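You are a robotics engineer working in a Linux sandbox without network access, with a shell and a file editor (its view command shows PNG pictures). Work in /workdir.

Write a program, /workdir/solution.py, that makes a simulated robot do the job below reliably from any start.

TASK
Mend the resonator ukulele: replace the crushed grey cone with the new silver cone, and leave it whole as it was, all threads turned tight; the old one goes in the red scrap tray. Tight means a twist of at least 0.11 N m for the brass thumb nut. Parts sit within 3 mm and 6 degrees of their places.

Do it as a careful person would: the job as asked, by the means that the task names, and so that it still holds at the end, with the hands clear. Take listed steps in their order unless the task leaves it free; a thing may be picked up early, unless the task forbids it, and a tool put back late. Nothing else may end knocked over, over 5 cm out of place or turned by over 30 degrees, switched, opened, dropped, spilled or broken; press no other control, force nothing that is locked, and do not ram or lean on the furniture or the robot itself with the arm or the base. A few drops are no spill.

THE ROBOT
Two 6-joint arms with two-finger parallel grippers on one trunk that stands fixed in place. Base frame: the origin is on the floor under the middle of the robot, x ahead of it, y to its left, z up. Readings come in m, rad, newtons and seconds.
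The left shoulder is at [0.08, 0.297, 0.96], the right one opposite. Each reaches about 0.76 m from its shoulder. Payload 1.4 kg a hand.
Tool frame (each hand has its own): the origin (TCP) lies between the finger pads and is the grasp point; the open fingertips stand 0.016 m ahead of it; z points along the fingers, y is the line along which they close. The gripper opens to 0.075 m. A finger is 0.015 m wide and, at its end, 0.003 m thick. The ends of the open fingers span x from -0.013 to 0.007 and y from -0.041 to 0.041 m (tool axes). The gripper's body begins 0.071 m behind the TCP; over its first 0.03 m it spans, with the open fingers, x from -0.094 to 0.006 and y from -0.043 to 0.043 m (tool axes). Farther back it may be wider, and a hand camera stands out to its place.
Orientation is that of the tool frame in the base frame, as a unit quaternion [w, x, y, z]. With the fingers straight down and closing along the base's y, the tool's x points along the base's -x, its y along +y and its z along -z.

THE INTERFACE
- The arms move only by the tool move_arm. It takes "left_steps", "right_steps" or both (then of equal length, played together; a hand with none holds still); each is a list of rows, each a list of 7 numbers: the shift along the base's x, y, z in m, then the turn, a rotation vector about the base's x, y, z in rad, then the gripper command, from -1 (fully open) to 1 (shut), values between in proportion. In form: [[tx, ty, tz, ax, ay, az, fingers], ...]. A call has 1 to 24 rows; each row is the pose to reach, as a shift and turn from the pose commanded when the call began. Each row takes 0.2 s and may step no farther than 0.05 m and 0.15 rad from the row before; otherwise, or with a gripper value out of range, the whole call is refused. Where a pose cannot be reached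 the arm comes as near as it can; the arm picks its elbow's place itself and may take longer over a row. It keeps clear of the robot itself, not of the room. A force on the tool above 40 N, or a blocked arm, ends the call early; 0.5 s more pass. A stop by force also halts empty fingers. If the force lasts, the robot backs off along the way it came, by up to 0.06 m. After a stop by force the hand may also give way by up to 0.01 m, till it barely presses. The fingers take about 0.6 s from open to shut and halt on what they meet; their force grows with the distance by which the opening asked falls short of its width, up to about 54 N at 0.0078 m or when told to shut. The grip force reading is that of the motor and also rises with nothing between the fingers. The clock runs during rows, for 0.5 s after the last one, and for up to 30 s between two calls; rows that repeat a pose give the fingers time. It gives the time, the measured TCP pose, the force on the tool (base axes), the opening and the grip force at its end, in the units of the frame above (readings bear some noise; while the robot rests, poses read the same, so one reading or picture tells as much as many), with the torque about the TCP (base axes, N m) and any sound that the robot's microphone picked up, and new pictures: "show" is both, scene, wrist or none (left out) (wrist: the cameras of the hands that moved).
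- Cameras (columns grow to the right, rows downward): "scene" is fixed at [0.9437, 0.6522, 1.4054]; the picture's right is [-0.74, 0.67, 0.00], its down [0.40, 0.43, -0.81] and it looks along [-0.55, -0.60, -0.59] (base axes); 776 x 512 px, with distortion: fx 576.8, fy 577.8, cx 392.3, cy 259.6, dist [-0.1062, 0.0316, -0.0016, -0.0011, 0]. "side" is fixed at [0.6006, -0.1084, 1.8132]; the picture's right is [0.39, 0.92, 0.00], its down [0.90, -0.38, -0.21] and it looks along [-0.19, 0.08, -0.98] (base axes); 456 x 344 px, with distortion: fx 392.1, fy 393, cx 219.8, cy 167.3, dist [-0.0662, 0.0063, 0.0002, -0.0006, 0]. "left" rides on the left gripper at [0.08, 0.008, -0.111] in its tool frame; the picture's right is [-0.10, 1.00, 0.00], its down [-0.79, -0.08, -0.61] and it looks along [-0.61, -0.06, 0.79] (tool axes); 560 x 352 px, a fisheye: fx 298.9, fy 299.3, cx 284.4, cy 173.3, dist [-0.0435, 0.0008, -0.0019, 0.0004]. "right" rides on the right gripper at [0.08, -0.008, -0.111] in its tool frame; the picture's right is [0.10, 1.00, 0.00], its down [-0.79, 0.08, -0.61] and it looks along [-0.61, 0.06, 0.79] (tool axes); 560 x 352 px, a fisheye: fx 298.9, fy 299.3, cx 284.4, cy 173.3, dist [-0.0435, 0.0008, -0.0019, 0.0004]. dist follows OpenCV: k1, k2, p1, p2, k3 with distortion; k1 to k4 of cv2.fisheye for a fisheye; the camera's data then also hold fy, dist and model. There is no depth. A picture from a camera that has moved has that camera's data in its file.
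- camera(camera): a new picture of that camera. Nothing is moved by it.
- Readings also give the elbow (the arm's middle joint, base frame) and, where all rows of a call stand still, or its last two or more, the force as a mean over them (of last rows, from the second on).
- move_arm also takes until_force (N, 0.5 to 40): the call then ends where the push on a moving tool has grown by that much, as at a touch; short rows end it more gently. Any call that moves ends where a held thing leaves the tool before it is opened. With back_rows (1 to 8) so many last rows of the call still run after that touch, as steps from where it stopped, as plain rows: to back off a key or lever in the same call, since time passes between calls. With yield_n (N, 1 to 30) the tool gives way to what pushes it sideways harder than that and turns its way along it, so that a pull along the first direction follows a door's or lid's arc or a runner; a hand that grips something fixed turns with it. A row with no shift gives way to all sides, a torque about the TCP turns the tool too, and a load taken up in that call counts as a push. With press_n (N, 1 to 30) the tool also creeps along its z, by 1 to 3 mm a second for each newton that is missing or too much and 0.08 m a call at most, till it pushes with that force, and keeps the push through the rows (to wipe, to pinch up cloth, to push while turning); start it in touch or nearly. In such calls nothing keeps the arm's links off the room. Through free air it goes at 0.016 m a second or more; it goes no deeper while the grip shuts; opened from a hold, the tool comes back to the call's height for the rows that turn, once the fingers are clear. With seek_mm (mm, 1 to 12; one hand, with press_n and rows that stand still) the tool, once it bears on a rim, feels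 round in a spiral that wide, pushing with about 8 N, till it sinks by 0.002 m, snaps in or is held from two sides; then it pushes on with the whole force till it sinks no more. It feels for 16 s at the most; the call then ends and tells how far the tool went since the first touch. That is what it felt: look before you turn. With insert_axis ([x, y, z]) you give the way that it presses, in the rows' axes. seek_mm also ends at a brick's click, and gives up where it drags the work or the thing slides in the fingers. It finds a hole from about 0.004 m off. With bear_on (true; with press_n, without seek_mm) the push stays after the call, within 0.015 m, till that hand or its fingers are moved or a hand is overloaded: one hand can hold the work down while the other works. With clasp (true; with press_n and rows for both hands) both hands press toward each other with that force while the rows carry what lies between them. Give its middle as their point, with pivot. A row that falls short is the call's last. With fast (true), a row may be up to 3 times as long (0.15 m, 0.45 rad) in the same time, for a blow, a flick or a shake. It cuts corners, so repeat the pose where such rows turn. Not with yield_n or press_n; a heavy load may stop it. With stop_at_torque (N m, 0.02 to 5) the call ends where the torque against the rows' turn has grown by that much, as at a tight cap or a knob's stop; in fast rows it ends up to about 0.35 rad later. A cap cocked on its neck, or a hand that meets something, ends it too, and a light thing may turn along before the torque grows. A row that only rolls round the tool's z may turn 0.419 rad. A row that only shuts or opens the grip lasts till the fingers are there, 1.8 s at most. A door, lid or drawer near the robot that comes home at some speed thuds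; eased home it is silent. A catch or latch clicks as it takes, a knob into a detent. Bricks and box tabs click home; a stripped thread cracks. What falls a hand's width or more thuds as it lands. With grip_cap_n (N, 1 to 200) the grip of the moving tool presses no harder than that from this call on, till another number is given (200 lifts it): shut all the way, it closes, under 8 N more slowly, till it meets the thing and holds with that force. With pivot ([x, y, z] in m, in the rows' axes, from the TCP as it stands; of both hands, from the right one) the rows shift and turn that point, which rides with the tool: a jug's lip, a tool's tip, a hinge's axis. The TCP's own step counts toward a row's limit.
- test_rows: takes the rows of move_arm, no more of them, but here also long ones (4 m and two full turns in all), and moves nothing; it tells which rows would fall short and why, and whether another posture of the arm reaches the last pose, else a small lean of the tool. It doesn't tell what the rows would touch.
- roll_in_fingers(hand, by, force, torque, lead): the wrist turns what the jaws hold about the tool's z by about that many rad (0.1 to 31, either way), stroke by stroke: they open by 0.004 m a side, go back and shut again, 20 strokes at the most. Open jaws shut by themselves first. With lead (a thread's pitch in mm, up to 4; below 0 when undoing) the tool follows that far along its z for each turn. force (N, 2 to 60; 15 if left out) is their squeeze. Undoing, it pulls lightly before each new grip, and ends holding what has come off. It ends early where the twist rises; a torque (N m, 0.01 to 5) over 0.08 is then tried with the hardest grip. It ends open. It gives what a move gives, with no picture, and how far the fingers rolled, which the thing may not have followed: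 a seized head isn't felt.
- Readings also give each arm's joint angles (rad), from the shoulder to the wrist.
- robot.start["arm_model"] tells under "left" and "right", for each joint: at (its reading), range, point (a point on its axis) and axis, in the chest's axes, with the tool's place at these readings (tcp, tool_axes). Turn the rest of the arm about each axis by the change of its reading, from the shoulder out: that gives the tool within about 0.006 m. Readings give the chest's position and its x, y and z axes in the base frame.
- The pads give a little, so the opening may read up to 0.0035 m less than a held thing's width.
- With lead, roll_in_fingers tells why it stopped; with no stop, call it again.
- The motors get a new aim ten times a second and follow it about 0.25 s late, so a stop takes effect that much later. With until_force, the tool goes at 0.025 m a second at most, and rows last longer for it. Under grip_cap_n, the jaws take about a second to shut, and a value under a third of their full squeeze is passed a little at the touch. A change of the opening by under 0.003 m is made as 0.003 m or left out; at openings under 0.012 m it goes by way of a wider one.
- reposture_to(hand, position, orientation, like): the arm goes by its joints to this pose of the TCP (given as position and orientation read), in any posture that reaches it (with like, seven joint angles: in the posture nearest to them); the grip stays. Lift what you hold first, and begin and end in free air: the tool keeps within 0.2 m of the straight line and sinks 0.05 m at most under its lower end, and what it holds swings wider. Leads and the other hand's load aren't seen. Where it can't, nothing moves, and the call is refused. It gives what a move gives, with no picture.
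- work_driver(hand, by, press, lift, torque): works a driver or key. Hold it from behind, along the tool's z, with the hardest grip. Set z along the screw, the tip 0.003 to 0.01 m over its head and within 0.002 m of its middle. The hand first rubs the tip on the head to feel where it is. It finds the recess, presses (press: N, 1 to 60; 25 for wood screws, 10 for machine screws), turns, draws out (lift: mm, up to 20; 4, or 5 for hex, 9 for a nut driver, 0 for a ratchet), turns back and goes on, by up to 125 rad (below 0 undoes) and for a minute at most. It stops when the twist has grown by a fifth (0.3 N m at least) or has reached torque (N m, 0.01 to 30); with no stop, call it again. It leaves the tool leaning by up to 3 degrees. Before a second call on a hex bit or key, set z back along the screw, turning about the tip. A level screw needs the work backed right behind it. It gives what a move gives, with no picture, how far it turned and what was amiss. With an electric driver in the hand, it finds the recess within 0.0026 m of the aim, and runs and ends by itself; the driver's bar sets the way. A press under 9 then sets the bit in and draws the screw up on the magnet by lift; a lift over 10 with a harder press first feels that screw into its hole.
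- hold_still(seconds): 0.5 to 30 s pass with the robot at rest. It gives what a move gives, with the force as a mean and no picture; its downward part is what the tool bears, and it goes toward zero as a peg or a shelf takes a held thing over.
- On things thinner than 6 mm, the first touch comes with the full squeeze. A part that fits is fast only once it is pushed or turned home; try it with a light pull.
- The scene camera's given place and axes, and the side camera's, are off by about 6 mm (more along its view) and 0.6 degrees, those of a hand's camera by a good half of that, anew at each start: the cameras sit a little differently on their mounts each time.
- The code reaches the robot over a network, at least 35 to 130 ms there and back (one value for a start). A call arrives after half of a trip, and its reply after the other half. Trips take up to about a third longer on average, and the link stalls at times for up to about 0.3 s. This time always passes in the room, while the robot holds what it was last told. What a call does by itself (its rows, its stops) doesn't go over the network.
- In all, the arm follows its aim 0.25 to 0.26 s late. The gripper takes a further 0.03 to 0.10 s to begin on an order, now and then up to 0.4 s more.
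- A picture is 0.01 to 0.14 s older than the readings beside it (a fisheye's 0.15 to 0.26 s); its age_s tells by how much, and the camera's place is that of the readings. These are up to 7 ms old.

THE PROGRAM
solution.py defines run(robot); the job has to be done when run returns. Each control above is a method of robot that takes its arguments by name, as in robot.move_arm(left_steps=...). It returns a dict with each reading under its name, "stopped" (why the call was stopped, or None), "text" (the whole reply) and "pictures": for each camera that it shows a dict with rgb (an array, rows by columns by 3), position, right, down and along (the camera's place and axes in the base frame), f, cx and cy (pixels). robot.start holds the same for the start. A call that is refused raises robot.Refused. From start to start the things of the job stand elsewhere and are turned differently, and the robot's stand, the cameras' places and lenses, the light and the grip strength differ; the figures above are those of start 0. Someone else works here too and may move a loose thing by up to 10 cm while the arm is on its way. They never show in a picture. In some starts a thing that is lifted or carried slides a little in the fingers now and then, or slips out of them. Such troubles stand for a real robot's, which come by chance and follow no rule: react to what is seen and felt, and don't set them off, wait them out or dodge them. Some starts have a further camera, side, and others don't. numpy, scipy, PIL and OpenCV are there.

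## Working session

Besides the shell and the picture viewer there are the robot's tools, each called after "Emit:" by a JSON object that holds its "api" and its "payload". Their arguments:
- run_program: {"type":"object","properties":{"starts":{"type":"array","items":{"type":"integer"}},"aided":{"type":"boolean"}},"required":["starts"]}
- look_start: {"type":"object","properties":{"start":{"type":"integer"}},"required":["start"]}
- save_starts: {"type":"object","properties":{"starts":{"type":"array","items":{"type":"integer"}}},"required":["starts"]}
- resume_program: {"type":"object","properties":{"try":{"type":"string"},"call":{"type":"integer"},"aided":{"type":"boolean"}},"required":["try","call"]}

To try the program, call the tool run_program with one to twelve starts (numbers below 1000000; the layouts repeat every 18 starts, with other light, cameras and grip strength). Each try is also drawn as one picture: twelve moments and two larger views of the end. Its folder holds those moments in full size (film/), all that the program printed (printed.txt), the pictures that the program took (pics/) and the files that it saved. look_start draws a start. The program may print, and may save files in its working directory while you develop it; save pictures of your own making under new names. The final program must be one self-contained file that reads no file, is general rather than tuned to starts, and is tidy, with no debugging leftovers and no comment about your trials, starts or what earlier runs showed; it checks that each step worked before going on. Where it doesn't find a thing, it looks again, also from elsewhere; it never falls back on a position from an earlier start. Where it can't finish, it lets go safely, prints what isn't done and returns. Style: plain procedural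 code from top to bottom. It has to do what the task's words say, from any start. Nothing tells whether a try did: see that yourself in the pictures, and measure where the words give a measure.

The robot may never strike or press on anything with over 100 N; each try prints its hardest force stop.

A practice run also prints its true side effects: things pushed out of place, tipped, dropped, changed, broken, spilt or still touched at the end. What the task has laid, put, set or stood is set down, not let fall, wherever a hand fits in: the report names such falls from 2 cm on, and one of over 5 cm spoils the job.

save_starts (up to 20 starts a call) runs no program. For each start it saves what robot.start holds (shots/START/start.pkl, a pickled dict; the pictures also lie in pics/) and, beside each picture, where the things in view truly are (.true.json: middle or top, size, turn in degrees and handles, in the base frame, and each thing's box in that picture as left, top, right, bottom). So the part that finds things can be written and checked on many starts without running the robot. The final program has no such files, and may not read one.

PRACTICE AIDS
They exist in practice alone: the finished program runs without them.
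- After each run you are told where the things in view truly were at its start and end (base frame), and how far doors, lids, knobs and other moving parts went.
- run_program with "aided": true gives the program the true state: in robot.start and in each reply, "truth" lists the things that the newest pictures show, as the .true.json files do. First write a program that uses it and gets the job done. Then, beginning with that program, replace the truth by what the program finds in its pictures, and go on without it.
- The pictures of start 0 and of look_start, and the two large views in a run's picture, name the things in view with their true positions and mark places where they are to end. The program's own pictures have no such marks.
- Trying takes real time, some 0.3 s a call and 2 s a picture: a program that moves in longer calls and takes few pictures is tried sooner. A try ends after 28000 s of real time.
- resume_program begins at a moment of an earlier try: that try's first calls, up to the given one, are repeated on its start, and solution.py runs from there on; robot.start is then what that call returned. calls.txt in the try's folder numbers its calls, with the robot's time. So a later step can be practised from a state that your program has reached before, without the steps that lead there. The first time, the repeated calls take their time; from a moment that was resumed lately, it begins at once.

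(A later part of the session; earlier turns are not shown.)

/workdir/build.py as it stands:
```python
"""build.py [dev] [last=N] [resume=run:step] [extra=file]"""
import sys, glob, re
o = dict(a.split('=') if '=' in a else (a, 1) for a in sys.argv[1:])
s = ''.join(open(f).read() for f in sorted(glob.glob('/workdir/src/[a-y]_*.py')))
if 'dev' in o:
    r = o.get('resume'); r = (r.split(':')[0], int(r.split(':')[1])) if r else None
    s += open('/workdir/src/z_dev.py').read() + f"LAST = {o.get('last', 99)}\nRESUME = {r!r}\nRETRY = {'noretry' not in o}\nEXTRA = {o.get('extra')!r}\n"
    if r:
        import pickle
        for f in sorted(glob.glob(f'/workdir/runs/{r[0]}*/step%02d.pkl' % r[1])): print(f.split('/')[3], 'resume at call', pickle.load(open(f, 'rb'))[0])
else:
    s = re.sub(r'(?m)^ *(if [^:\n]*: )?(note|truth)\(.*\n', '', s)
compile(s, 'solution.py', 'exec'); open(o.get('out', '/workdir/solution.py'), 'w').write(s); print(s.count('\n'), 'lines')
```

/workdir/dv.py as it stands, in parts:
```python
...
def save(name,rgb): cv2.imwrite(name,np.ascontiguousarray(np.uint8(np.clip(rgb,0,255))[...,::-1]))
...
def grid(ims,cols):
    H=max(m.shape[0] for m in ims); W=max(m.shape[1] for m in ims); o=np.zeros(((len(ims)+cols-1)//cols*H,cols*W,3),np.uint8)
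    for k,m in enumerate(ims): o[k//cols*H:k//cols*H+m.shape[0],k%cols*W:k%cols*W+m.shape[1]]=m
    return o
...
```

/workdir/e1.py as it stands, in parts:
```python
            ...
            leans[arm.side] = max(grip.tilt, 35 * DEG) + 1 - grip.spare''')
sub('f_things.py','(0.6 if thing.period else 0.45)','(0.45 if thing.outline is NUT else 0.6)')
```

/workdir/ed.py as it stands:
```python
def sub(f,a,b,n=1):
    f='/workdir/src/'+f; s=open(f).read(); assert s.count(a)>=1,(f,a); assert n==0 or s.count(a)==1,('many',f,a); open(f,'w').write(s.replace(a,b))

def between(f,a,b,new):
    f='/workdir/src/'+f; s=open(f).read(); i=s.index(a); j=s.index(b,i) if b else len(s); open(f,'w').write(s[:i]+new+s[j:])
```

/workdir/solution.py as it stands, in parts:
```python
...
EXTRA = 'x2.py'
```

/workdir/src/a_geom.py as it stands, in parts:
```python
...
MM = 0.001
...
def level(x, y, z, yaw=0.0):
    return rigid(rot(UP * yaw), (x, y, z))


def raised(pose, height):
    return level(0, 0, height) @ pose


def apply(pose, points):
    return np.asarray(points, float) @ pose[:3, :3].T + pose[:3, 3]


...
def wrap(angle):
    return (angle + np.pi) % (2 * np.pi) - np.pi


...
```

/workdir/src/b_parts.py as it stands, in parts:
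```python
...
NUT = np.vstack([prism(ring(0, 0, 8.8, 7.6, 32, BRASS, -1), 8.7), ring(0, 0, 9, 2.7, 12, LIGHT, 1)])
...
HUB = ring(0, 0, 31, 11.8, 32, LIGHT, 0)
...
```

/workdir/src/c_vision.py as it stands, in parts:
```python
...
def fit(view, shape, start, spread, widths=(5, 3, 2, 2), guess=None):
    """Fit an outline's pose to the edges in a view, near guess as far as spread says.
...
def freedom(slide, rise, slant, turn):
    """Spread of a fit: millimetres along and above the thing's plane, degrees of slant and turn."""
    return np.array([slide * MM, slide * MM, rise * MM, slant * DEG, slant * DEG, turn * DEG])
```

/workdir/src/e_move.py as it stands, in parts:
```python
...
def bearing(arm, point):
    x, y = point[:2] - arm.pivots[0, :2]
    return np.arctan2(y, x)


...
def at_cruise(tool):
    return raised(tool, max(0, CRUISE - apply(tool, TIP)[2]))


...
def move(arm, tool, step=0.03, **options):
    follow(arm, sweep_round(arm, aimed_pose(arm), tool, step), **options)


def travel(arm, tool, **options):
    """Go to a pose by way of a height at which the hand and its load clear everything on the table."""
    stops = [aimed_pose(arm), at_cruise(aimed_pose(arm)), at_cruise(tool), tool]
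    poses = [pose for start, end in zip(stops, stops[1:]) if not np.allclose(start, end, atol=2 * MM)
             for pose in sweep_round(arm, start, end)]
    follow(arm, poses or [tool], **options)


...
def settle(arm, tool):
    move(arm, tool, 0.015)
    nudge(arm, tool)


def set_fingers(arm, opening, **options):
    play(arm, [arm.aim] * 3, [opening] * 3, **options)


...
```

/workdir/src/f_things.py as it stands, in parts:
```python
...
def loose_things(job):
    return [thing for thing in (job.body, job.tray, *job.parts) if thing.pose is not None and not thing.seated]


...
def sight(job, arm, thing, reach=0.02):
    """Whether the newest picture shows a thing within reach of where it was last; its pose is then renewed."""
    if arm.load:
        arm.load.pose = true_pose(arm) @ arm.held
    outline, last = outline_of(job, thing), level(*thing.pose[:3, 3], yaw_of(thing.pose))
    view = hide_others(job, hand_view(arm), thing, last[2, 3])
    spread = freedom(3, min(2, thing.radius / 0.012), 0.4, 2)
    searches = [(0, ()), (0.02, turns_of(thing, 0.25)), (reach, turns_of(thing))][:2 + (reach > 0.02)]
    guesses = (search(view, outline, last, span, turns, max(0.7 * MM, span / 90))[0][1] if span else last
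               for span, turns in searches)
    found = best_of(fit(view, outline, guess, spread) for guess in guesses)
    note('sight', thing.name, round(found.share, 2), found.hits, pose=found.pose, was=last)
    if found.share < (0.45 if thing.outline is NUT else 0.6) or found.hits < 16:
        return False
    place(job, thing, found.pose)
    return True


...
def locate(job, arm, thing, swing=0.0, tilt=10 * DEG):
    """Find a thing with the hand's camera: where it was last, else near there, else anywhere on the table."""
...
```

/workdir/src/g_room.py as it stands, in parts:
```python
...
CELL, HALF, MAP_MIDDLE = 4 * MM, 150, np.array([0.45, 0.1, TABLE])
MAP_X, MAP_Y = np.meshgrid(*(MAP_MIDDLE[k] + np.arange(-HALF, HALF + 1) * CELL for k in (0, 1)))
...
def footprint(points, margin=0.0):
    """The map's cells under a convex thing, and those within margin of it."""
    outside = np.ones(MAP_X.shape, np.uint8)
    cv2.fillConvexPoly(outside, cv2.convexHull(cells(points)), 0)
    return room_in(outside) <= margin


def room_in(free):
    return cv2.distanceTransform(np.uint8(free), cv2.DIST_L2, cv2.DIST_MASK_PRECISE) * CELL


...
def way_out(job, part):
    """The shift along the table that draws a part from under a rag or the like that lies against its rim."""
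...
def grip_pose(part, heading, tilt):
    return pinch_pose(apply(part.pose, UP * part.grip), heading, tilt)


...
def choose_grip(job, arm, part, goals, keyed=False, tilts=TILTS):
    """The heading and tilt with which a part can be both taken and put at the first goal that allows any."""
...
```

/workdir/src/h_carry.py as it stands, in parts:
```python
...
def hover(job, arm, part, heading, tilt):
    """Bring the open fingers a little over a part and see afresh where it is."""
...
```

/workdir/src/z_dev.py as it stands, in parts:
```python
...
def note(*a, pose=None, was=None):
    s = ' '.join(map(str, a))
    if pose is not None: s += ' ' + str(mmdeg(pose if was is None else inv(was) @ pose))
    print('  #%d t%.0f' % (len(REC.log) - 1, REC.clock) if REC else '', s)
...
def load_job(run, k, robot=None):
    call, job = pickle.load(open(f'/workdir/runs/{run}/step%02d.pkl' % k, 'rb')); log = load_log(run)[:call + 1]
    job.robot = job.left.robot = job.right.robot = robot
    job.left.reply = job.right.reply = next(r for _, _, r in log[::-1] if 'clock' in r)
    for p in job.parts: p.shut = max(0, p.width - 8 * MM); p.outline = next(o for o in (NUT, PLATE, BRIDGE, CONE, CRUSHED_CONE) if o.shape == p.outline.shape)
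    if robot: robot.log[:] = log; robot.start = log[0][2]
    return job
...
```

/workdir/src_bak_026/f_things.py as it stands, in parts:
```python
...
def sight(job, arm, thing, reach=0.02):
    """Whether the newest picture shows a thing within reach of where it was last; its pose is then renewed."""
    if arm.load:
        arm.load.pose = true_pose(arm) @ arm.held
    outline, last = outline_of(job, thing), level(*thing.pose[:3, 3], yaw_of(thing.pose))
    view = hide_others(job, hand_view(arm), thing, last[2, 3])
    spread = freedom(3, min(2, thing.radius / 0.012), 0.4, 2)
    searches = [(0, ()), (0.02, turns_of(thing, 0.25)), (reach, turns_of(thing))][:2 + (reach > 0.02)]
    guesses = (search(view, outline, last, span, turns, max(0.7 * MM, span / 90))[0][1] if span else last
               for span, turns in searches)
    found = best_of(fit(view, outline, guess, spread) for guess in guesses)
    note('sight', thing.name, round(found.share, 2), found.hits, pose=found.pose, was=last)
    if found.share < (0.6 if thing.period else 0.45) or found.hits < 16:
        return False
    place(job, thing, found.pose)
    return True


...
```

Emit:
{"api": "run_program", "payload": {"starts": [1,4,5,6,8,11,12,14,15,17], "aided": true}}

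```text
start 1: the program crashed; ended at 80 s after 23 calls; force stops 0; side effects: none; picture: runs/027_start1/film.png
truly, at the start (base frame, m): teal resonator ukulele body middle [0.485, 0.203, 0.774], turned -64.0 degrees; new silver cone middle [0.229, 0.313, 0.759], turned -42.0 degrees; round wooden bridge middle [0.468, 0.237, 0.813], turned -64.0 degrees; silver cover plate middle [0.468, 0.236, 0.813], turned -64.0 degrees; brass thumb nut middle [0.431, 0.313, 0.805], turned -64.0 degrees; brass thumb nut middle [0.55, 0.216, 0.805], turned -64.0 degrees; brass thumb nut middle [0.433, 0.159, 0.805], turned -64.0 degrees; crushed grey cone middle [0.468, 0.236, 0.792], turned -64.0 degrees; scrap top [0.603, -0.118, 0.744], turned -41.0 degrees; polishing cloth middle [0.293, 0.477, 0.76], its own corners [[0.328, 0.454, 0.741], [0.331, 0.543, 0.741], [0.35, 0.45, 0.765], [0.182, 0.414, 0.741]], 22% lying open; wax tin middle [0.458, 0.589, 0.76], turned -45.0 degrees; white spray cap middle [0.398, 0.649, 0.759], turned -45.0 degrees; red scrap tray middle [0.603, -0.118, 0.754], turned -41.0 degrees; lemon oil middle [0.521, 0.645, 0.778], turned -45.0 degrees; black tone knob middle [0.117, 0.643, 0.756], turned -45.0 degrees; knurled cap nut middle [0.163, 0.686, 0.754], turned -45.0 degrees
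truly, at the end (base frame, m): teal resonator ukulele body middle [0.485, 0.203, 0.774], turned -64.0 degrees; new silver cone middle [0.229, 0.313, 0.759], turned -42.0 degrees; round wooden bridge middle [0.468, 0.237, 0.813], turned -64.0 degrees; silver cover plate middle [0.468, 0.236, 0.813], turned -64.0 degrees; brass thumb nut middle [0.431, 0.313, 0.805], turned -64.0 degrees; brass thumb nut middle [0.55, 0.216, 0.805], turned -64.0 degrees; brass thumb nut middle [0.433, 0.159, 0.805], turned -64.0 degrees; crushed grey cone middle [0.468, 0.236, 0.792], turned -64.0 degrees; scrap top [0.603, -0.118, 0.744], turned -41.0 degrees; polishing cloth middle [0.293, 0.477, 0.76], its own corners [[0.328, 0.454, 0.741], [0.331, 0.543, 0.741], [0.35, 0.45, 0.765], [0.182, 0.414, 0.741]], 22% lying open; black tone knob middle [0.117, 0.643, 0.756], turned -45.0 degrees; wax tin middle [0.458, 0.589, 0.76], turned -45.0 degrees; knurled cap nut middle [0.163, 0.686, 0.754], turned -45.0 degrees; white spray cap middle [0.398, 0.649, 0.759], turned -45.0 degrees; gold volume knob middle [0.076, 0.684, 0.756], turned -45.0 degrees
END call 22 t 76.5 real 185
Traceback (most recent call last):
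  File "solution.py", line 1558, in run
    if EXTRA: exec(open('/workdir/' + EXTRA).read(), {**globals(), 'job': job})
              ~~~~^^^^^^^^^^^^^^^^^^^^^^^^^^^^^^^^^^^^^^^^^^^^^^^^^^^^^^^^^^^^^
  File "<string>", line 4, in <module>
  File "solution.py", line 1166, in fetch
    grip = choose_grip(job, arm, part, goals(), keyed, tilts)
  File "solution.py", line 956, in choose_grip
    raise Trouble(f'the {part.name} cannot be taken where it is to go')
<run_path>.Trouble: the new cone cannot be taken where it is to go

start 4: the program crashed; ended at 80 s after 23 calls; force stops 0; side effects: none; picture: runs/027_start4/film.png
truly, at the start (base frame, m): teal resonator ukulele body middle [0.451, 0.112, 0.774], turned -98.0 degrees; new silver cone middle [0.49, 0.363, 0.759], turned -90.0 degrees; round wooden bridge middle [0.456, 0.149, 0.813], turned -98.0 degrees; silver cover plate middle [0.456, 0.149, 0.813], turned -98.0 degrees; brass thumb nut middle [0.468, 0.234, 0.805], turned -98.0 degrees; brass thumb nut middle [0.513, 0.086, 0.805], turned -98.0 degrees; brass thumb nut middle [0.384, 0.104, 0.805], turned -98.0 degrees; crushed grey cone middle [0.456, 0.149, 0.792], turned -98.0 degrees; scrap top [0.424, -0.226, 0.744], turned -80.0 degrees; red scrap tray middle [0.424, -0.226, 0.754], turned -80.0 degrees; brass baseplate middle [0.6, -0.202, 0.747], turned -90.0 degrees
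truly, at the end (base frame, m): teal resonator ukulele body middle [0.451, 0.112, 0.774], turned -98.0 degrees; new silver cone middle [0.49, 0.363, 0.759], turned -90.0 degrees; round wooden bridge middle [0.456, 0.149, 0.813], turned -98.0 degrees; silver cover plate middle [0.456, 0.149, 0.813], turned -98.0 degrees; brass thumb nut middle [0.468, 0.234, 0.805], turned -98.0 degrees; brass thumb nut middle [0.513, 0.086, 0.805], turned -98.0 degrees; brass thumb nut middle [0.384, 0.104, 0.805], turned -98.0 degrees; crushed grey cone middle [0.456, 0.149, 0.792], turned -98.0 degrees; scrap top [0.424, -0.226, 0.744], turned -80.0 degrees; polishing cloth middle [0.644, 0.43, 0.76], its own corners [[0.653, 0.39, 0.741], [0.718, 0.45, 0.741], [0.665, 0.371, 0.765], [0.522, 0.464, 0.741]], 22% lying open; red scrap tray middle [0.424, -0.226, 0.754], turned -80.0 degrees; steel pole piece middle [0.584, -0.491, 0.759], turned -90.0 degrees; black tone knob middle [0.638, 0.672, 0.756], turned -90.0 degrees; steel pole piece middle [0.584, -0.525, 0.759], turned -90.0 degrees; steel pole piece middle [0.584, -0.559, 0.759], turned -90.0 degrees; wax tin middle [0.84, 0.393, 0.76], turned -90.0 degrees
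END call 22 t 76.7 real 181
Traceback (most recent call last):
  File "solution.py", line 1558, in run
    if EXTRA: exec(open('/workdir/' + EXTRA).read(), {**globals(), 'job': job})
              ~~~~^^^^^^^^^^^^^^^^^^^^^^^^^^^^^^^^^^^^^^^^^^^^^^^^^^^^^^^^^^^^^
  File "<string>", line 4, in <module>
  File "solution.py", line 1166, in fetch
    grip = choose_grip(job, arm, part, goals(), keyed, tilts)
  File "solution.py", line 956, in choose_grip
    raise Trouble(f'the {part.name} cannot be taken where it is to go')
<run_path>.Trouble: the new cone cannot be taken where it is to go

start 5: the program crashed; ended at 80 s after 23 calls; force stops 0; side effects: none; picture: runs/027_start5/film.png
truly, at the start (base frame, m): teal resonator ukulele body middle [0.48, 0.099, 0.774], turned -120.0 degrees; new silver cone middle [0.49, 0.363, 0.759], turned -90.0 degrees; round wooden bridge middle [0.499, 0.131, 0.813], turned -120.0 degrees; silver cover plate middle [0.499, 0.131, 0.813], turned -120.0 degrees; brass thumb nut middle [0.541, 0.205, 0.805], turned -120.0 degrees; brass thumb nut middle [0.527, 0.051, 0.805], turned -120.0 degrees; brass thumb nut middle [0.415, 0.117, 0.805], turned -120.0 degrees; crushed grey cone middle [0.499, 0.131, 0.792], turned -120.0 degrees; scrap top [0.44, -0.285, 0.744], turned -87.0 degrees; red scrap tray middle [0.44, -0.285, 0.754], turned -87.0 degrees; polishing cloth middle [0.644, 0.43, 0.76], its own corners [[0.653, 0.39, 0.741], [0.718, 0.45, 0.741], [0.666, 0.371, 0.765], [0.522, 0.464, 0.741]], 22% lying open; brass baseplate middle [0.6, -0.202, 0.747], turned -90.0 degrees
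truly, at the end (base frame, m): teal resonator ukulele body middle [0.48, 0.099, 0.774], turned -120.0 degrees; new silver cone middle [0.49, 0.363, 0.759], turned -90.0 degrees; round wooden bridge middle [0.499, 0.131, 0.813], turned -120.0 degrees; silver cover plate middle [0.499, 0.131, 0.813], turned -120.0 degrees; brass thumb nut middle [0.541, 0.205, 0.805], turned -120.0 degrees; brass thumb nut middle [0.527, 0.051, 0.805], turned -120.0 degrees; brass thumb nut middle [0.415, 0.117, 0.805], turned -120.0 degrees; crushed grey cone middle [0.499, 0.131, 0.792], turned -120.0 degrees; scrap top [0.44, -0.285, 0.744], turned -87.0 degrees; polishing cloth middle [0.644, 0.43, 0.76], its own corners [[0.653, 0.39, 0.741], [0.718, 0.45, 0.741], [0.666, 0.371, 0.765], [0.522, 0.464, 0.741]], 22% lying open; red scrap tray middle [0.44, -0.285, 0.754], turned -87.0 degrees; steel pole piece middle [0.584, -0.491, 0.759], turned -90.0 degrees; steel pole piece middle [0.584, -0.525, 0.759], turned -90.0 degrees; black tone knob middle [0.638, 0.672, 0.756], turned -90.0 degrees; steel pole piece middle [0.584, -0.559, 0.759], turned -90.0 degrees; wax tin middle [0.84, 0.392, 0.76], turned -90.0 degrees
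END call 22 t 77.4 real 182
Traceback (most recent call last):
  File "solution.py", line 1558, in run
    if EXTRA: exec(open('/workdir/' + EXTRA).read(), {**globals(), 'job': job})
              ~~~~^^^^^^^^^^^^^^^^^^^^^^^^^^^^^^^^^^^^^^^^^^^^^^^^^^^^^^^^^^^^^
  File "<string>", line 4, in <module>
  File "solution.py", line 1166, in fetch
    grip = choose_grip(job, arm, part, goals(), keyed, tilts)
  File "solution.py", line 956, in choose_grip
    raise Trouble(f'the {part.name} cannot be taken where it is to go')
<run_path>.Trouble: the new cone cannot be taken where it is to go

start 6: the program crashed; ended at 82 s after 23 calls; force stops 0; side effects: none; picture: runs/027_start6/film.png
truly, at the start (base frame, m): teal resonator ukulele body middle [0.422, 0.066, 0.774], turned -60.0 degrees; new silver cone middle [0.267, 0.285, 0.759], turned -45.0 degrees; round wooden bridge middle [0.403, 0.098, 0.813], turned -60.0 degrees; silver cover plate middle [0.403, 0.098, 0.813], turned -60.0 degrees; brass thumb nut middle [0.36, 0.172, 0.805], turned -60.0 degrees; brass thumb nut middle [0.487, 0.084, 0.805], turned -60.0 degrees; brass thumb nut middle [0.375, 0.018, 0.805], turned -60.0 degrees; crushed grey cone middle [0.403, 0.098, 0.792], turned -60.0 degrees; scrap top [0.629, -0.155, 0.744], turned -58.0 degrees; polishing cloth middle [0.329, 0.441, 0.76], its own corners [[0.363, 0.419, 0.741], [0.367, 0.508, 0.741], [0.385, 0.414, 0.765], [0.218, 0.379, 0.741]], 22% lying open; red scrap tray middle [0.629, -0.155, 0.754], turned -58.0 degrees; wax tin middle [0.493, 0.553, 0.76], turned -45.0 degrees; white spray cap middle [0.433, 0.613, 0.759], turned -45.0 degrees
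truly, at the end (base frame, m): teal resonator ukulele body middle [0.422, 0.066, 0.774], turned -60.0 degrees; new silver cone middle [0.267, 0.285, 0.759], turned -45.0 degrees; round wooden bridge middle [0.403, 0.098, 0.813], turned -60.0 degrees; silver cover plate middle [0.403, 0.098, 0.813], turned -60.0 degrees; brass thumb nut middle [0.36, 0.172, 0.805], turned -60.0 degrees; brass thumb nut middle [0.487, 0.084, 0.805], turned -60.0 degrees; brass thumb nut middle [0.375, 0.018, 0.805], turned -60.0 degrees; crushed grey cone middle [0.403, 0.098, 0.792], turned -60.0 degrees; scrap top [0.629, -0.155, 0.744], turned -58.0 degrees; polishing cloth middle [0.329, 0.441, 0.76], its own corners [[0.363, 0.419, 0.741], [0.367, 0.508, 0.741], [0.385, 0.414, 0.765], [0.218, 0.379, 0.741]], 22% lying open; black tone knob middle [0.153, 0.608, 0.756], turned -45.0 degrees; wax tin middle [0.493, 0.553, 0.76], turned -45.0 degrees; knurled cap nut middle [0.198, 0.651, 0.754], turned -45.0 degrees; white spray cap middle [0.433, 0.613, 0.759], turned -45.0 degrees; gold volume knob middle [0.112, 0.649, 0.756], turned -45.0 degrees; knurled cap nut middle [0.24, 0.693, 0.754], turned -45.0 degrees
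END call 22 t 78.7 real 183
Traceback (most recent call last):
  File "solution.py", line 1558, in run
    if EXTRA: exec(open('/workdir/' + EXTRA).read(), {**globals(), 'job': job})
              ~~~~^^^^^^^^^^^^^^^^^^^^^^^^^^^^^^^^^^^^^^^^^^^^^^^^^^^^^^^^^^^^^
  File "<string>", line 4, in <module>
  File "solution.py", line 1166, in fetch
    grip = choose_grip(job, arm, part, goals(), keyed, tilts)
  File "solution.py", line 956, in choose_grip
    raise Trouble(f'the {part.name} cannot be taken where it is to go')
<run_path>.Trouble: the new cone cannot be taken where it is to go

start 8: the program crashed; ended at 80 s after 23 calls; force stops 0; side effects: none; picture: runs/027_start8/film.png
truly, at the start (base frame, m): teal resonator ukulele body middle [0.455, 0.149, 0.774], turned -126.0 degrees; new silver cone middle [0.34, 0.413, 0.759], turned -90.0 degrees; round wooden bridge middle [0.477, 0.179, 0.813], turned -126.0 degrees; silver cover plate middle [0.477, 0.179, 0.813], turned -126.0 degrees; brass thumb nut middle [0.526, 0.248, 0.805], turned -126.0 degrees; brass thumb nut middle [0.497, 0.097, 0.805], turned -126.0 degrees; brass thumb nut middle [0.392, 0.173, 0.805], turned -126.0 degrees; crushed grey cone middle [0.477, 0.179, 0.792], turned -126.0 degrees; scrap top [0.278, -0.208, 0.744], turned -78.0 degrees; red scrap tray middle [0.278, -0.208, 0.754], turned -78.0 degrees; brass baseplate middle [0.45, -0.152, 0.747], turned -90.0 degrees; wound coil middle [0.535, -0.142, 0.746], turned -90.0 degrees; polishing cloth middle [0.494, 0.48, 0.76], its own corners [[0.503, 0.44, 0.741], [0.568, 0.5, 0.741], [0.515, 0.421, 0.765], [0.372, 0.514, 0.741]], 22% lying open; wound coil middle [0.593, -0.142, 0.746], turned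 -90.0 degrees
truly, at the end (base frame, m): teal resonator ukulele body middle [0.455, 0.149, 0.774], turned -126.0 degrees; new silver cone middle [0.34, 0.413, 0.759], turned -90.0 degrees; round wooden bridge middle [0.477, 0.179, 0.813], turned -126.0 degrees; silver cover plate middle [0.477, 0.179, 0.813], turned -126.0 degrees; brass thumb nut middle [0.526, 0.248, 0.805], turned -126.0 degrees; brass thumb nut middle [0.497, 0.097, 0.805], turned -126.0 degrees; brass thumb nut middle [0.392, 0.173, 0.805], turned -126.0 degrees; crushed grey cone middle [0.477, 0.179, 0.792], turned -126.0 degrees; scrap top [0.278, -0.208, 0.744], turned -78.0 degrees; polishing cloth middle [0.494, 0.48, 0.76], its own corners [[0.503, 0.44, 0.741], [0.568, 0.5, 0.741], [0.515, 0.421, 0.765], [0.372, 0.514, 0.741]], 22% lying open; steel pole piece middle [0.434, -0.441, 0.759], turned -90.0 degrees; steel pole piece middle [0.434, -0.475, 0.759], turned -90.0 degrees; steel pole piece middle [0.434, -0.509, 0.759], turned -90.0 degrees; steel pole piece middle [0.434, -0.543, 0.759], turned -90.0 degrees; pole block middle [0.452, -0.492, 0.747], turned -90.0 degrees; steel pole piece middle [0.47, -0.441, 0.759], turned -90.0 degrees
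END call 22 t 76.7 real 192
Traceback (most recent call last):
  File "solution.py", line 1558, in run
    if EXTRA: exec(open('/workdir/' + EXTRA).read(), {**globals(), 'job': job})
              ~~~~^^^^^^^^^^^^^^^^^^^^^^^^^^^^^^^^^^^^^^^^^^^^^^^^^^^^^^^^^^^^^
  File "<string>", line 4, in <module>
  File "solution.py", line 1166, in fetch
    grip = choose_grip(job, arm, part, goals(), keyed, tilts)
  File "solution.py", line 956, in choose_grip
    raise Trouble(f'the {part.name} cannot be taken where it is to go')
<run_path>.Trouble: the new cone cannot be taken where it is to go

start 11: the program crashed; ended at 81 s after 23 calls; force stops 0; side effects: none; picture: runs/027_start11/film.png
truly, at the start (base frame, m): teal resonator ukulele body middle [0.446, 0.107, 0.774], turned -107.0 degrees; new silver cone middle [0.39, 0.363, 0.759], turned -90.0 degrees; round wooden bridge middle [0.457, 0.143, 0.813], turned -107.0 degrees; silver cover plate middle [0.457, 0.143, 0.813], turned -107.0 degrees; brass thumb nut middle [0.482, 0.224, 0.805], turned -107.0 degrees; brass thumb nut middle [0.503, 0.072, 0.805], turned -107.0 degrees; brass thumb nut middle [0.379, 0.11, 0.805], turned -107.0 degrees; crushed grey cone middle [0.457, 0.143, 0.792], turned -107.0 degrees; scrap top [0.345, -0.211, 0.744], turned -90.0 degrees; red scrap tray middle [0.345, -0.211, 0.754], turned -90.0 degrees; brass baseplate middle [0.5, -0.202, 0.747], turned -90.0 degrees; polishing cloth middle [0.544, 0.43, 0.76], its own corners [[0.553, 0.39, 0.741], [0.618, 0.45, 0.741], [0.566, 0.371, 0.765], [0.422, 0.464, 0.741]], 22% lying open; wound coil middle [0.585, -0.193, 0.746], turned -90.0 degrees
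truly, at the end (base frame, m): teal resonator ukulele body middle [0.446, 0.107, 0.774], turned -107.0 degrees; new silver cone middle [0.39, 0.363, 0.759], turned -90.0 degrees; round wooden bridge middle [0.457, 0.143, 0.813], turned -107.0 degrees; silver cover plate middle [0.457, 0.143, 0.813], turned -107.0 degrees; brass thumb nut middle [0.482, 0.224, 0.805], turned -107.0 degrees; brass thumb nut middle [0.503, 0.072, 0.805], turned -107.0 degrees; brass thumb nut middle [0.379, 0.11, 0.805], turned -107.0 degrees; crushed grey cone middle [0.457, 0.143, 0.792], turned -107.0 degrees; scrap top [0.345, -0.211, 0.744], turned -90.0 degrees; polishing cloth middle [0.544, 0.43, 0.76], its own corners [[0.553, 0.39, 0.741], [0.618, 0.45, 0.741], [0.566, 0.371, 0.765], [0.422, 0.464, 0.741]], 22% lying open; steel pole piece middle [0.484, -0.491, 0.759], turned -90.0 degrees; steel pole piece middle [0.484, -0.525, 0.759], turned -90.0 degrees; steel pole piece middle [0.484, -0.559, 0.759], turned -90.0 degrees; red scrap tray middle [0.345, -0.211, 0.754], turned -90.0 degrees; steel pole piece middle [0.52, -0.491, 0.759], turned -90.0 degrees; pole block middle [0.502, -0.543, 0.747], turned -90.0 degrees
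END call 22 t 77.9 real 157
Traceback (most recent call last):
  File "solution.py", line 1558, in run
    if EXTRA: exec(open('/workdir/' + EXTRA).read(), {**globals(), 'job': job})
              ~~~~^^^^^^^^^^^^^^^^^^^^^^^^^^^^^^^^^^^^^^^^^^^^^^^^^^^^^^^^^^^^^
  File "<string>", line 4, in <module>
  File "solution.py", line 1166, in fetch
    grip = choose_grip(job, arm, part, goals(), keyed, tilts)
  File "solution.py", line 956, in choose_grip
    raise Trouble(f'the {part.name} cannot be taken where it is to go')
<run_path>.Trouble: the new cone cannot be taken where it is to go

start 12: the program crashed; ended at 82 s after 23 calls; force stops 0; side effects: none; picture: runs/027_start12/film.png
truly, at the start (base frame, m): teal resonator ukulele body middle [0.451, 0.112, 0.774], turned -55.0 degrees; new silver cone middle [0.238, 0.243, 0.759], turned -45.0 degrees; round wooden bridge middle [0.429, 0.143, 0.813], turned -55.0 degrees; silver cover plate middle [0.429, 0.143, 0.813], turned -55.0 degrees; brass thumb nut middle [0.38, 0.212, 0.805], turned -55.0 degrees; brass thumb nut middle [0.514, 0.135, 0.805], turned -55.0 degrees; brass thumb nut middle [0.408, 0.06, 0.805], turned -55.0 degrees; crushed grey cone middle [0.429, 0.143, 0.792], turned -55.0 degrees; scrap top [0.593, -0.19, 0.744], turned -60.0 degrees; polishing cloth middle [0.293, 0.406, 0.76], its own corners [[0.328, 0.383, 0.741], [0.331, 0.473, 0.741], [0.35, 0.379, 0.765], [0.182, 0.344, 0.741]], 22% lying open; red scrap tray middle [0.593, -0.19, 0.754], turned -60.0 degrees
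truly, at the end (base frame, m): teal resonator ukulele body middle [0.451, 0.112, 0.774], turned -55.0 degrees; new silver cone middle [0.238, 0.243, 0.759], turned -45.0 degrees; round wooden bridge middle [0.429, 0.143, 0.813], turned -55.0 degrees; silver cover plate middle [0.429, 0.143, 0.813], turned -55.0 degrees; brass thumb nut middle [0.38, 0.212, 0.805], turned -55.0 degrees; brass thumb nut middle [0.514, 0.135, 0.805], turned -55.0 degrees; brass thumb nut middle [0.408, 0.06, 0.805], turned -55.0 degrees; crushed grey cone middle [0.429, 0.143, 0.792], turned -55.0 degrees; scrap top [0.593, -0.19, 0.744], turned -60.0 degrees; polishing cloth middle [0.293, 0.406, 0.76], its own corners [[0.328, 0.383, 0.741], [0.331, 0.473, 0.741], [0.35, 0.379, 0.765], [0.182, 0.344, 0.741]], 22% lying open; wax tin middle [0.458, 0.518, 0.76], turned -45.0 degrees; white spray cap middle [0.398, 0.578, 0.759], turned -45.0 degrees
END call 22 t 79.2 real 186
Traceback (most recent call last):
  File "solution.py", line 1558, in run
    if EXTRA: exec(open('/workdir/' + EXTRA).read(), {**globals(), 'job': job})
              ~~~~^^^^^^^^^^^^^^^^^^^^^^^^^^^^^^^^^^^^^^^^^^^^^^^^^^^^^^^^^^^^^
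  File "<string>", line 4, in <module>
  File "solution.py", line 1166, in fetch
    grip = choose_grip(job, arm, part, goals(), keyed, tilts)
  File "solution.py", line 956, in choose_grip
    raise Trouble(f'the {part.name} cannot be taken where it is to go')
<run_path>.Trouble: the new cone cannot be taken where it is to go

start 14: the program crashed; ended at 82 s after 23 calls; force stops 0; side effects: none; picture: runs/027_start14/film.png
truly, at the start (base frame, m): teal resonator ukulele body middle [0.479, 0.128, 0.774], turned -91.0 degrees; new silver cone middle [0.49, 0.363, 0.759], turned -90.0 degrees; round wooden bridge middle [0.48, 0.165, 0.813], turned -91.0 degrees; silver cover plate middle [0.48, 0.165, 0.813], turned -91.0 degrees; brass thumb nut middle [0.481, 0.25, 0.805], turned -91.0 degrees; brass thumb nut middle [0.544, 0.11, 0.805], turned -91.0 degrees; brass thumb nut middle [0.414, 0.112, 0.805], turned -91.0 degrees; crushed grey cone middle [0.48, 0.165, 0.792], turned -91.0 degrees; scrap top [0.448, -0.288, 0.744], turned -88.0 degrees; red scrap tray middle [0.448, -0.288, 0.754], turned -88.0 degrees; brass baseplate middle [0.6, -0.202, 0.747], turned -90.0 degrees; polishing cloth middle [0.644, 0.43, 0.76], its own corners [[0.653, 0.39, 0.741], [0.718, 0.45, 0.741], [0.666, 0.371, 0.765], [0.522, 0.464, 0.741]], 22% lying open
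truly, at the end (base frame, m): teal resonator ukulele body middle [0.479, 0.128, 0.774], turned -91.0 degrees; new silver cone middle [0.49, 0.363, 0.759], turned -90.0 degrees; round wooden bridge middle [0.48, 0.165, 0.813], turned -91.0 degrees; silver cover plate middle [0.48, 0.165, 0.813], turned -91.0 degrees; brass thumb nut middle [0.481, 0.25, 0.805], turned -91.0 degrees; brass thumb nut middle [0.544, 0.11, 0.805], turned -91.0 degrees; brass thumb nut middle [0.414, 0.112, 0.805], turned -91.0 degrees; crushed grey cone middle [0.48, 0.165, 0.792], turned -91.0 degrees; scrap top [0.448, -0.288, 0.744], turned -88.0 degrees; polishing cloth middle [0.644, 0.43, 0.76], its own corners [[0.653, 0.39, 0.741], [0.718, 0.45, 0.741], [0.666, 0.371, 0.765], [0.522, 0.464, 0.741]], 22% lying open; red scrap tray middle [0.448, -0.288, 0.754], turned -88.0 degrees; black tone knob middle [0.638, 0.672, 0.756], turned -90.0 degrees; steel pole piece middle [0.584, -0.491, 0.759], turned -90.0 degrees; steel pole piece middle [0.584, -0.525, 0.759], turned -90.0 degrees; steel pole piece middle [0.584, -0.559, 0.759], turned -90.0 degrees; wax tin middle [0.84, 0.392, 0.76], turned -90.0 degrees
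END call 22 t 79.0 real 189
Traceback (most recent call last):
  File "solution.py", line 1558, in run
    if EXTRA: exec(open('/workdir/' + EXTRA).read(), {**globals(), 'job': job})
              ~~~~^^^^^^^^^^^^^^^^^^^^^^^^^^^^^^^^^^^^^^^^^^^^^^^^^^^^^^^^^^^^^
  File "<string>", line 4, in <module>
  File "solution.py", line 1166, in fetch
    grip = choose_grip(job, arm, part, goals(), keyed, tilts)
  File "solution.py", line 956, in choose_grip
    raise Trouble(f'the {part.name} cannot be taken where it is to go')
<run_path>.Trouble: the new cone cannot be taken where it is to go

start 15: the program crashed; ended at 82 s after 23 calls; force stops 0; side effects: none; picture: runs/027_start15/film.png
truly, at the start (base frame, m): teal resonator ukulele body middle [0.445, 0.1, 0.774], turned -63.0 degrees; new silver cone middle [0.49, 0.363, 0.759], turned -90.0 degrees; round wooden bridge middle [0.428, 0.134, 0.813], turned -63.0 degrees; silver cover plate middle [0.428, 0.134, 0.813], turned -63.0 degrees; brass thumb nut middle [0.39, 0.209, 0.805], turned -63.0 degrees; brass thumb nut middle [0.511, 0.114, 0.805], turned -63.0 degrees; brass thumb nut middle [0.394, 0.055, 0.805], turned -63.0 degrees; crushed grey cone middle [0.428, 0.134, 0.792], turned -63.0 degrees; scrap top [0.452, -0.235, 0.744], turned -92.0 degrees; red scrap tray middle [0.452, -0.235, 0.754], turned -92.0 degrees; polishing cloth middle [0.644, 0.43, 0.76], its own corners [[0.653, 0.39, 0.741], [0.718, 0.45, 0.741], [0.666, 0.371, 0.765], [0.522, 0.464, 0.741]], 22% lying open
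truly, at the end (base frame, m): teal resonator ukulele body middle [0.445, 0.1, 0.774], turned -63.0 degrees; new silver cone middle [0.49, 0.363, 0.759], turned -90.0 degrees; round wooden bridge middle [0.428, 0.134, 0.813], turned -63.0 degrees; silver cover plate middle [0.428, 0.134, 0.813], turned -63.0 degrees; brass thumb nut middle [0.39, 0.209, 0.805], turned -63.0 degrees; brass thumb nut middle [0.511, 0.114, 0.805], turned -63.0 degrees; brass thumb nut middle [0.394, 0.055, 0.805], turned -63.0 degrees; crushed grey cone middle [0.428, 0.134, 0.792], turned -63.0 degrees; scrap top [0.452, -0.235, 0.744], turned -92.0 degrees; polishing cloth middle [0.644, 0.43, 0.76], its own corners [[0.653, 0.39, 0.741], [0.718, 0.45, 0.741], [0.666, 0.371, 0.765], [0.522, 0.464, 0.741]], 22% lying open; red scrap tray middle [0.452, -0.235, 0.754], turned -92.0 degrees; black tone knob middle [0.638, 0.672, 0.756], turned -90.0 degrees; steel pole piece middle [0.584, -0.491, 0.759], turned -90.0 degrees; steel pole piece middle [0.584, -0.525, 0.759], turned -90.0 degrees; steel pole piece middle [0.584, -0.559, 0.759], turned -90.0 degrees; wax tin middle [0.84, 0.392, 0.76], turned -90.0 degrees
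END call 22 t 78.9 real 186
Traceback (most recent call last):
  File "solution.py", line 1558, in run
    if EXTRA: exec(open('/workdir/' + EXTRA).read(), {**globals(), 'job': job})
              ~~~~^^^^^^^^^^^^^^^^^^^^^^^^^^^^^^^^^^^^^^^^^^^^^^^^^^^^^^^^^^^^^
  File "<string>", line 4, in <module>
  File "solution.py", line 1166, in fetch
    grip = choose_grip(job, arm, part, goals(), keyed, tilts)
  File "solution.py", line 956, in choose_grip
    raise Trouble(f'the {part.name} cannot be taken where it is to go')
<run_path>.Trouble: the new cone cannot be taken where it is to go

start 17: the program crashed; ended at 104 s after 23 calls; force stops 0; side effects: none; picture: runs/027_start17/film.png
truly, at the start (base frame, m): teal resonator ukulele body middle [0.406, 0.127, 0.774], turned -19.0 degrees; new silver cone middle [0.231, 0.32, 0.759], turned -45.0 degrees; round wooden bridge middle [0.371, 0.139, 0.813], turned -19.0 degrees; silver cover plate middle [0.371, 0.139, 0.813], turned -19.0 degrees; brass thumb nut middle [0.291, 0.168, 0.805], turned -19.0 degrees; brass thumb nut middle [0.444, 0.182, 0.805], turned -19.0 degrees; brass thumb nut middle [0.401, 0.06, 0.805], turned -19.0 degrees; crushed grey cone middle [0.371, 0.139, 0.792], turned -19.0 degrees; scrap top [0.578, -0.113, 0.744], turned -41.0 degrees; polishing cloth middle [0.293, 0.476, 0.76], its own corners [[0.328, 0.454, 0.741], [0.331, 0.543, 0.741], [0.35, 0.45, 0.765], [0.182, 0.414, 0.741]], 22% lying open; red scrap tray middle [0.578, -0.113, 0.754], turned -41.0 degrees
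truly, at the end (base frame, m): teal resonator ukulele body middle [0.406, 0.127, 0.774], turned -19.0 degrees; new silver cone middle [0.231, 0.32, 0.759], turned -45.0 degrees; round wooden bridge middle [0.371, 0.139, 0.813], turned -19.0 degrees; silver cover plate middle [0.371, 0.139, 0.813], turned -19.0 degrees; brass thumb nut middle [0.291, 0.168, 0.805], turned -19.0 degrees; brass thumb nut middle [0.444, 0.182, 0.805], turned -19.0 degrees; brass thumb nut middle [0.401, 0.06, 0.805], turned -19.0 degrees; crushed grey cone middle [0.371, 0.139, 0.792], turned -19.0 degrees; scrap top [0.578, -0.113, 0.744], turned -41.0 degrees; polishing cloth middle [0.293, 0.476, 0.76], its own corners [[0.328, 0.454, 0.741], [0.331, 0.543, 0.741], [0.35, 0.45, 0.765], [0.182, 0.414, 0.741]], 22% lying open; black tone knob middle [0.117, 0.643, 0.756], turned -45.0 degrees; wax tin middle [0.458, 0.589, 0.76], turned -45.0 degrees; white spray cap middle [0.398, 0.649, 0.759], turned -45.0 degrees; knurled cap nut middle [0.163, 0.686, 0.754], turned -45.0 degrees; gold volume knob middle [0.076, 0.684, 0.756], turned -45.0 degrees
END call 22 t 100.0 real 203
Traceback (most recent call last):
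  File "solution.py", line 1558, in run
    if EXTRA: exec(open('/workdir/' + EXTRA).read(), {**globals(), 'job': job})
              ~~~~^^^^^^^^^^^^^^^^^^^^^^^^^^^^^^^^^^^^^^^^^^^^^^^^^^^^^^^^^^^^^
  File "<string>", line 4, in <module>
  File "solution.py", line 1166, in fetch
    grip = choose_grip(job, arm, part, goals(), keyed, tilts)
  File "solution.py", line 956, in choose_grip
    raise Trouble(f'the {part.name} cannot be taken where it is to go')
<run_path>.Trouble: the new cone cannot be taken where it is to go
```

```bash
cd /workdir && cat > e2.py <<'E'
from ed import *
sub('f_things.py','''    if found.share < (0.45 if thing.outline is NUT else 0.6) or found.hits < 16:
        return False
''','''    if found.share < (0.6 if thing.period else 0.45) or found.hits < 16:
        return False
    if thing in (job.old_cone, job.new_cone) and fit(view, HUB, found.pose, freedom(1, 1, 0.1, 0.1), (2, 2)).hits < 6:
        return False  # a rim without a hub is the ledge of the empty well
''')
sub('f_things.py','if thing in (job.old_cone, job.new_cone) and','if thing.name.endswith("cone") and'.replace('"',"'"))
sub('z_dev.py',"""            if EXTRA: exec(open('/workdir/' + EXTRA).read(), {**globals(), 'job': job})""","""            try:
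                if EXTRA: exec(open('/workdir/' + EXTRA).read(), {**globals(), 'job': job})
            except Exception as e:
                import traceback; traceback.print_exc(file=sys.stdout); print('GAVE extra', repr(e))""")
E
python3 e2.py; cat > t52.py <<'E'
from dv import *
import glob
ims=[]
for s in [1,4,5,6,8,11,12,14,15,17]:
    job=load_job(f'027_start{s}',1); c=job.new_cone; sh=way_out(job,c)
    im=np.zeros(MAP_X.shape+(3,),np.uint8); im[job.flat]=(60,90,60); im[job.mat]=(60,140,60); im[job.clutter]=(230,200,0)
    for t in loose_things(job): im[footprint(apply(t.pose,t.hull[0]))]=(0,150,160)
    im[footprint(apply(job.kept,job.plate.hull[0]))]=(200,200,200)
    f=footprint(apply(sh@c.pose,c.hull[0])); im[f&(room_in(f)<=CELL)]=(255,0,0)
    print(s,sh[:2,3]*1e3)
    im=cv2.resize(np.ascontiguousarray(im[60:280,70:230].transpose(1,0,2)[::-1,::-1]),None,fx=1.5,fy=1.5,interpolation=cv2.INTER_NEAREST); cv2.putText(im,str(s),(5,20),0,.7,(255,0,255),2); ims.append(im)
save('v/a.png',grid(ims,5))
E
python3 t52.py
```

```text
1 [  0.594 -39.996]
4 [-29.876 -26.598]
5 [-31.524 -24.622]
6 [-18.57  -35.428]
8 [-29.425 -27.095]
11 [-30.028 -26.426]
12 [ 16.925 -36.243]
14 [-38.556 -10.649]
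15 [-29.406 -27.116]
17 [ -0.311 -39.999]
```

View /workdir/v/a.png

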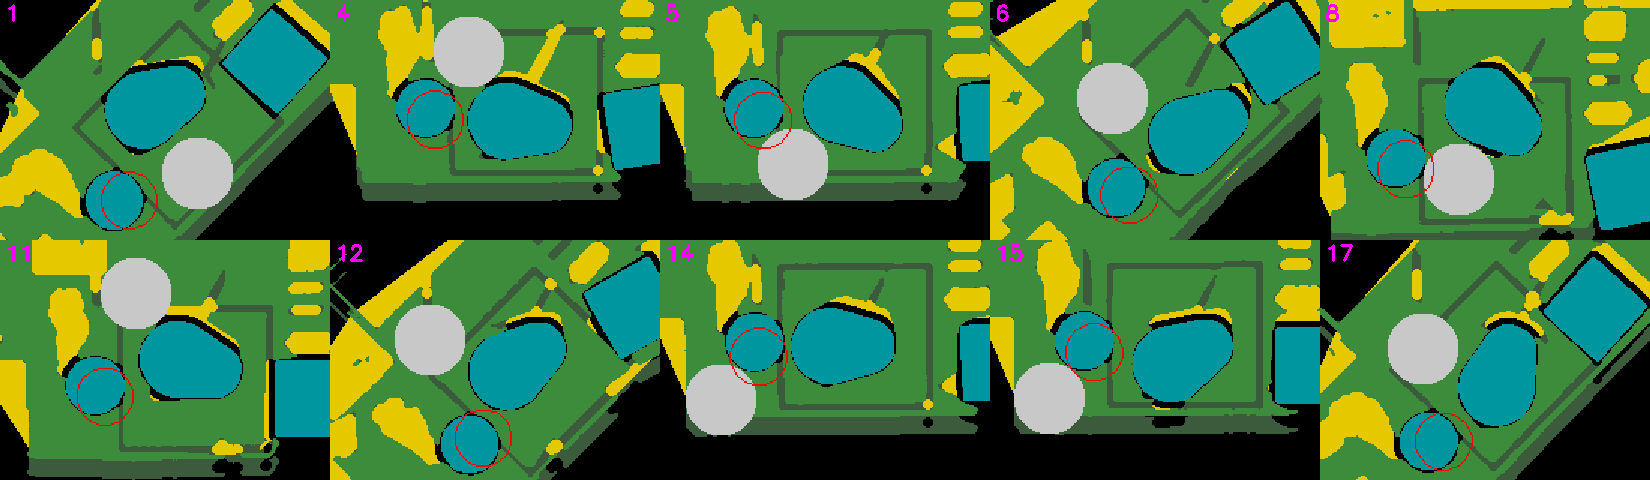

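```bash
cd /workdir && cat > x2.py <<'E'
arm, cone = job.left, job.new_cone
def tc():
    r = job.robot.camera(camera='scene'); return [(t['centre'], t.get('yaw')) for t in r.get('truth', []) if 'cloth' in t['name']]
shift = way_out(job, cone); note('DONE shift', shift[:2, 3] * 1e3, cone.pose[:2, 3] * 1e3, tc())
grip = choose_grip(job, arm, cone, [cone.pose, shift @ cone.pose])
locate(job, arm, cone, wrap(grip.heading - bearing(arm, cone.pose[:3, 3])))
hover(job, arm, cone, grip.heading, grip.tilt)
tool = grip_pose(cone, grip.heading, grip.tilt); settle(arm, tool); set_fingers(arm, cone.shut)
move(arm, raised(tool, 5 * MM))
for f in (0.4, 0.7, 1):
    move(arm, level(*shift[:3, 3] * f) @ raised(tool, 5 * MM), 5 * MM, look=True); note('DONE', f, tc())
move(arm, shift @ raised(tool, 20 * MM), 6 * MM, look=True); note('DONE', 'up', tc())
travel(arm, level(*shift[:3, 3] * 2) @ at_cruise(tool), look=True); note('DONE', 'away', tc())
E
python3 build.py dev last=0 noretry extra=x2.py; python3 - <<'E'
from dv import *
for s in [1,4,8,12,14]:
    job=load_job(f'027_start{s}',1); c=job.new_cone; choose_grip(job,job.left,c,[c.pose])
E
```

```text
1570 lines
 grip left new cone swing -75 tilt 10 spare 1 [233.3 313.9 738.4   0.3   0.3  -0. ]
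 grip left new cone swing 0 tilt 10 spare 1 [479.4 364.1 741.1   0.3  -0.4  -0. ]
 grip left new cone swing 0 tilt 10 spare 1 [347.1 416.7 740.4   0.3  -0.4  -0. ]
 grip left new cone swing -60 tilt 5 spare 1 [223.4 246.1 739.    0.4   0.2   0. ]
 grip left new cone swing 0 tilt 10 spare 1 [496.3 366.  740.7   0.4  -0.4   0. ]
```

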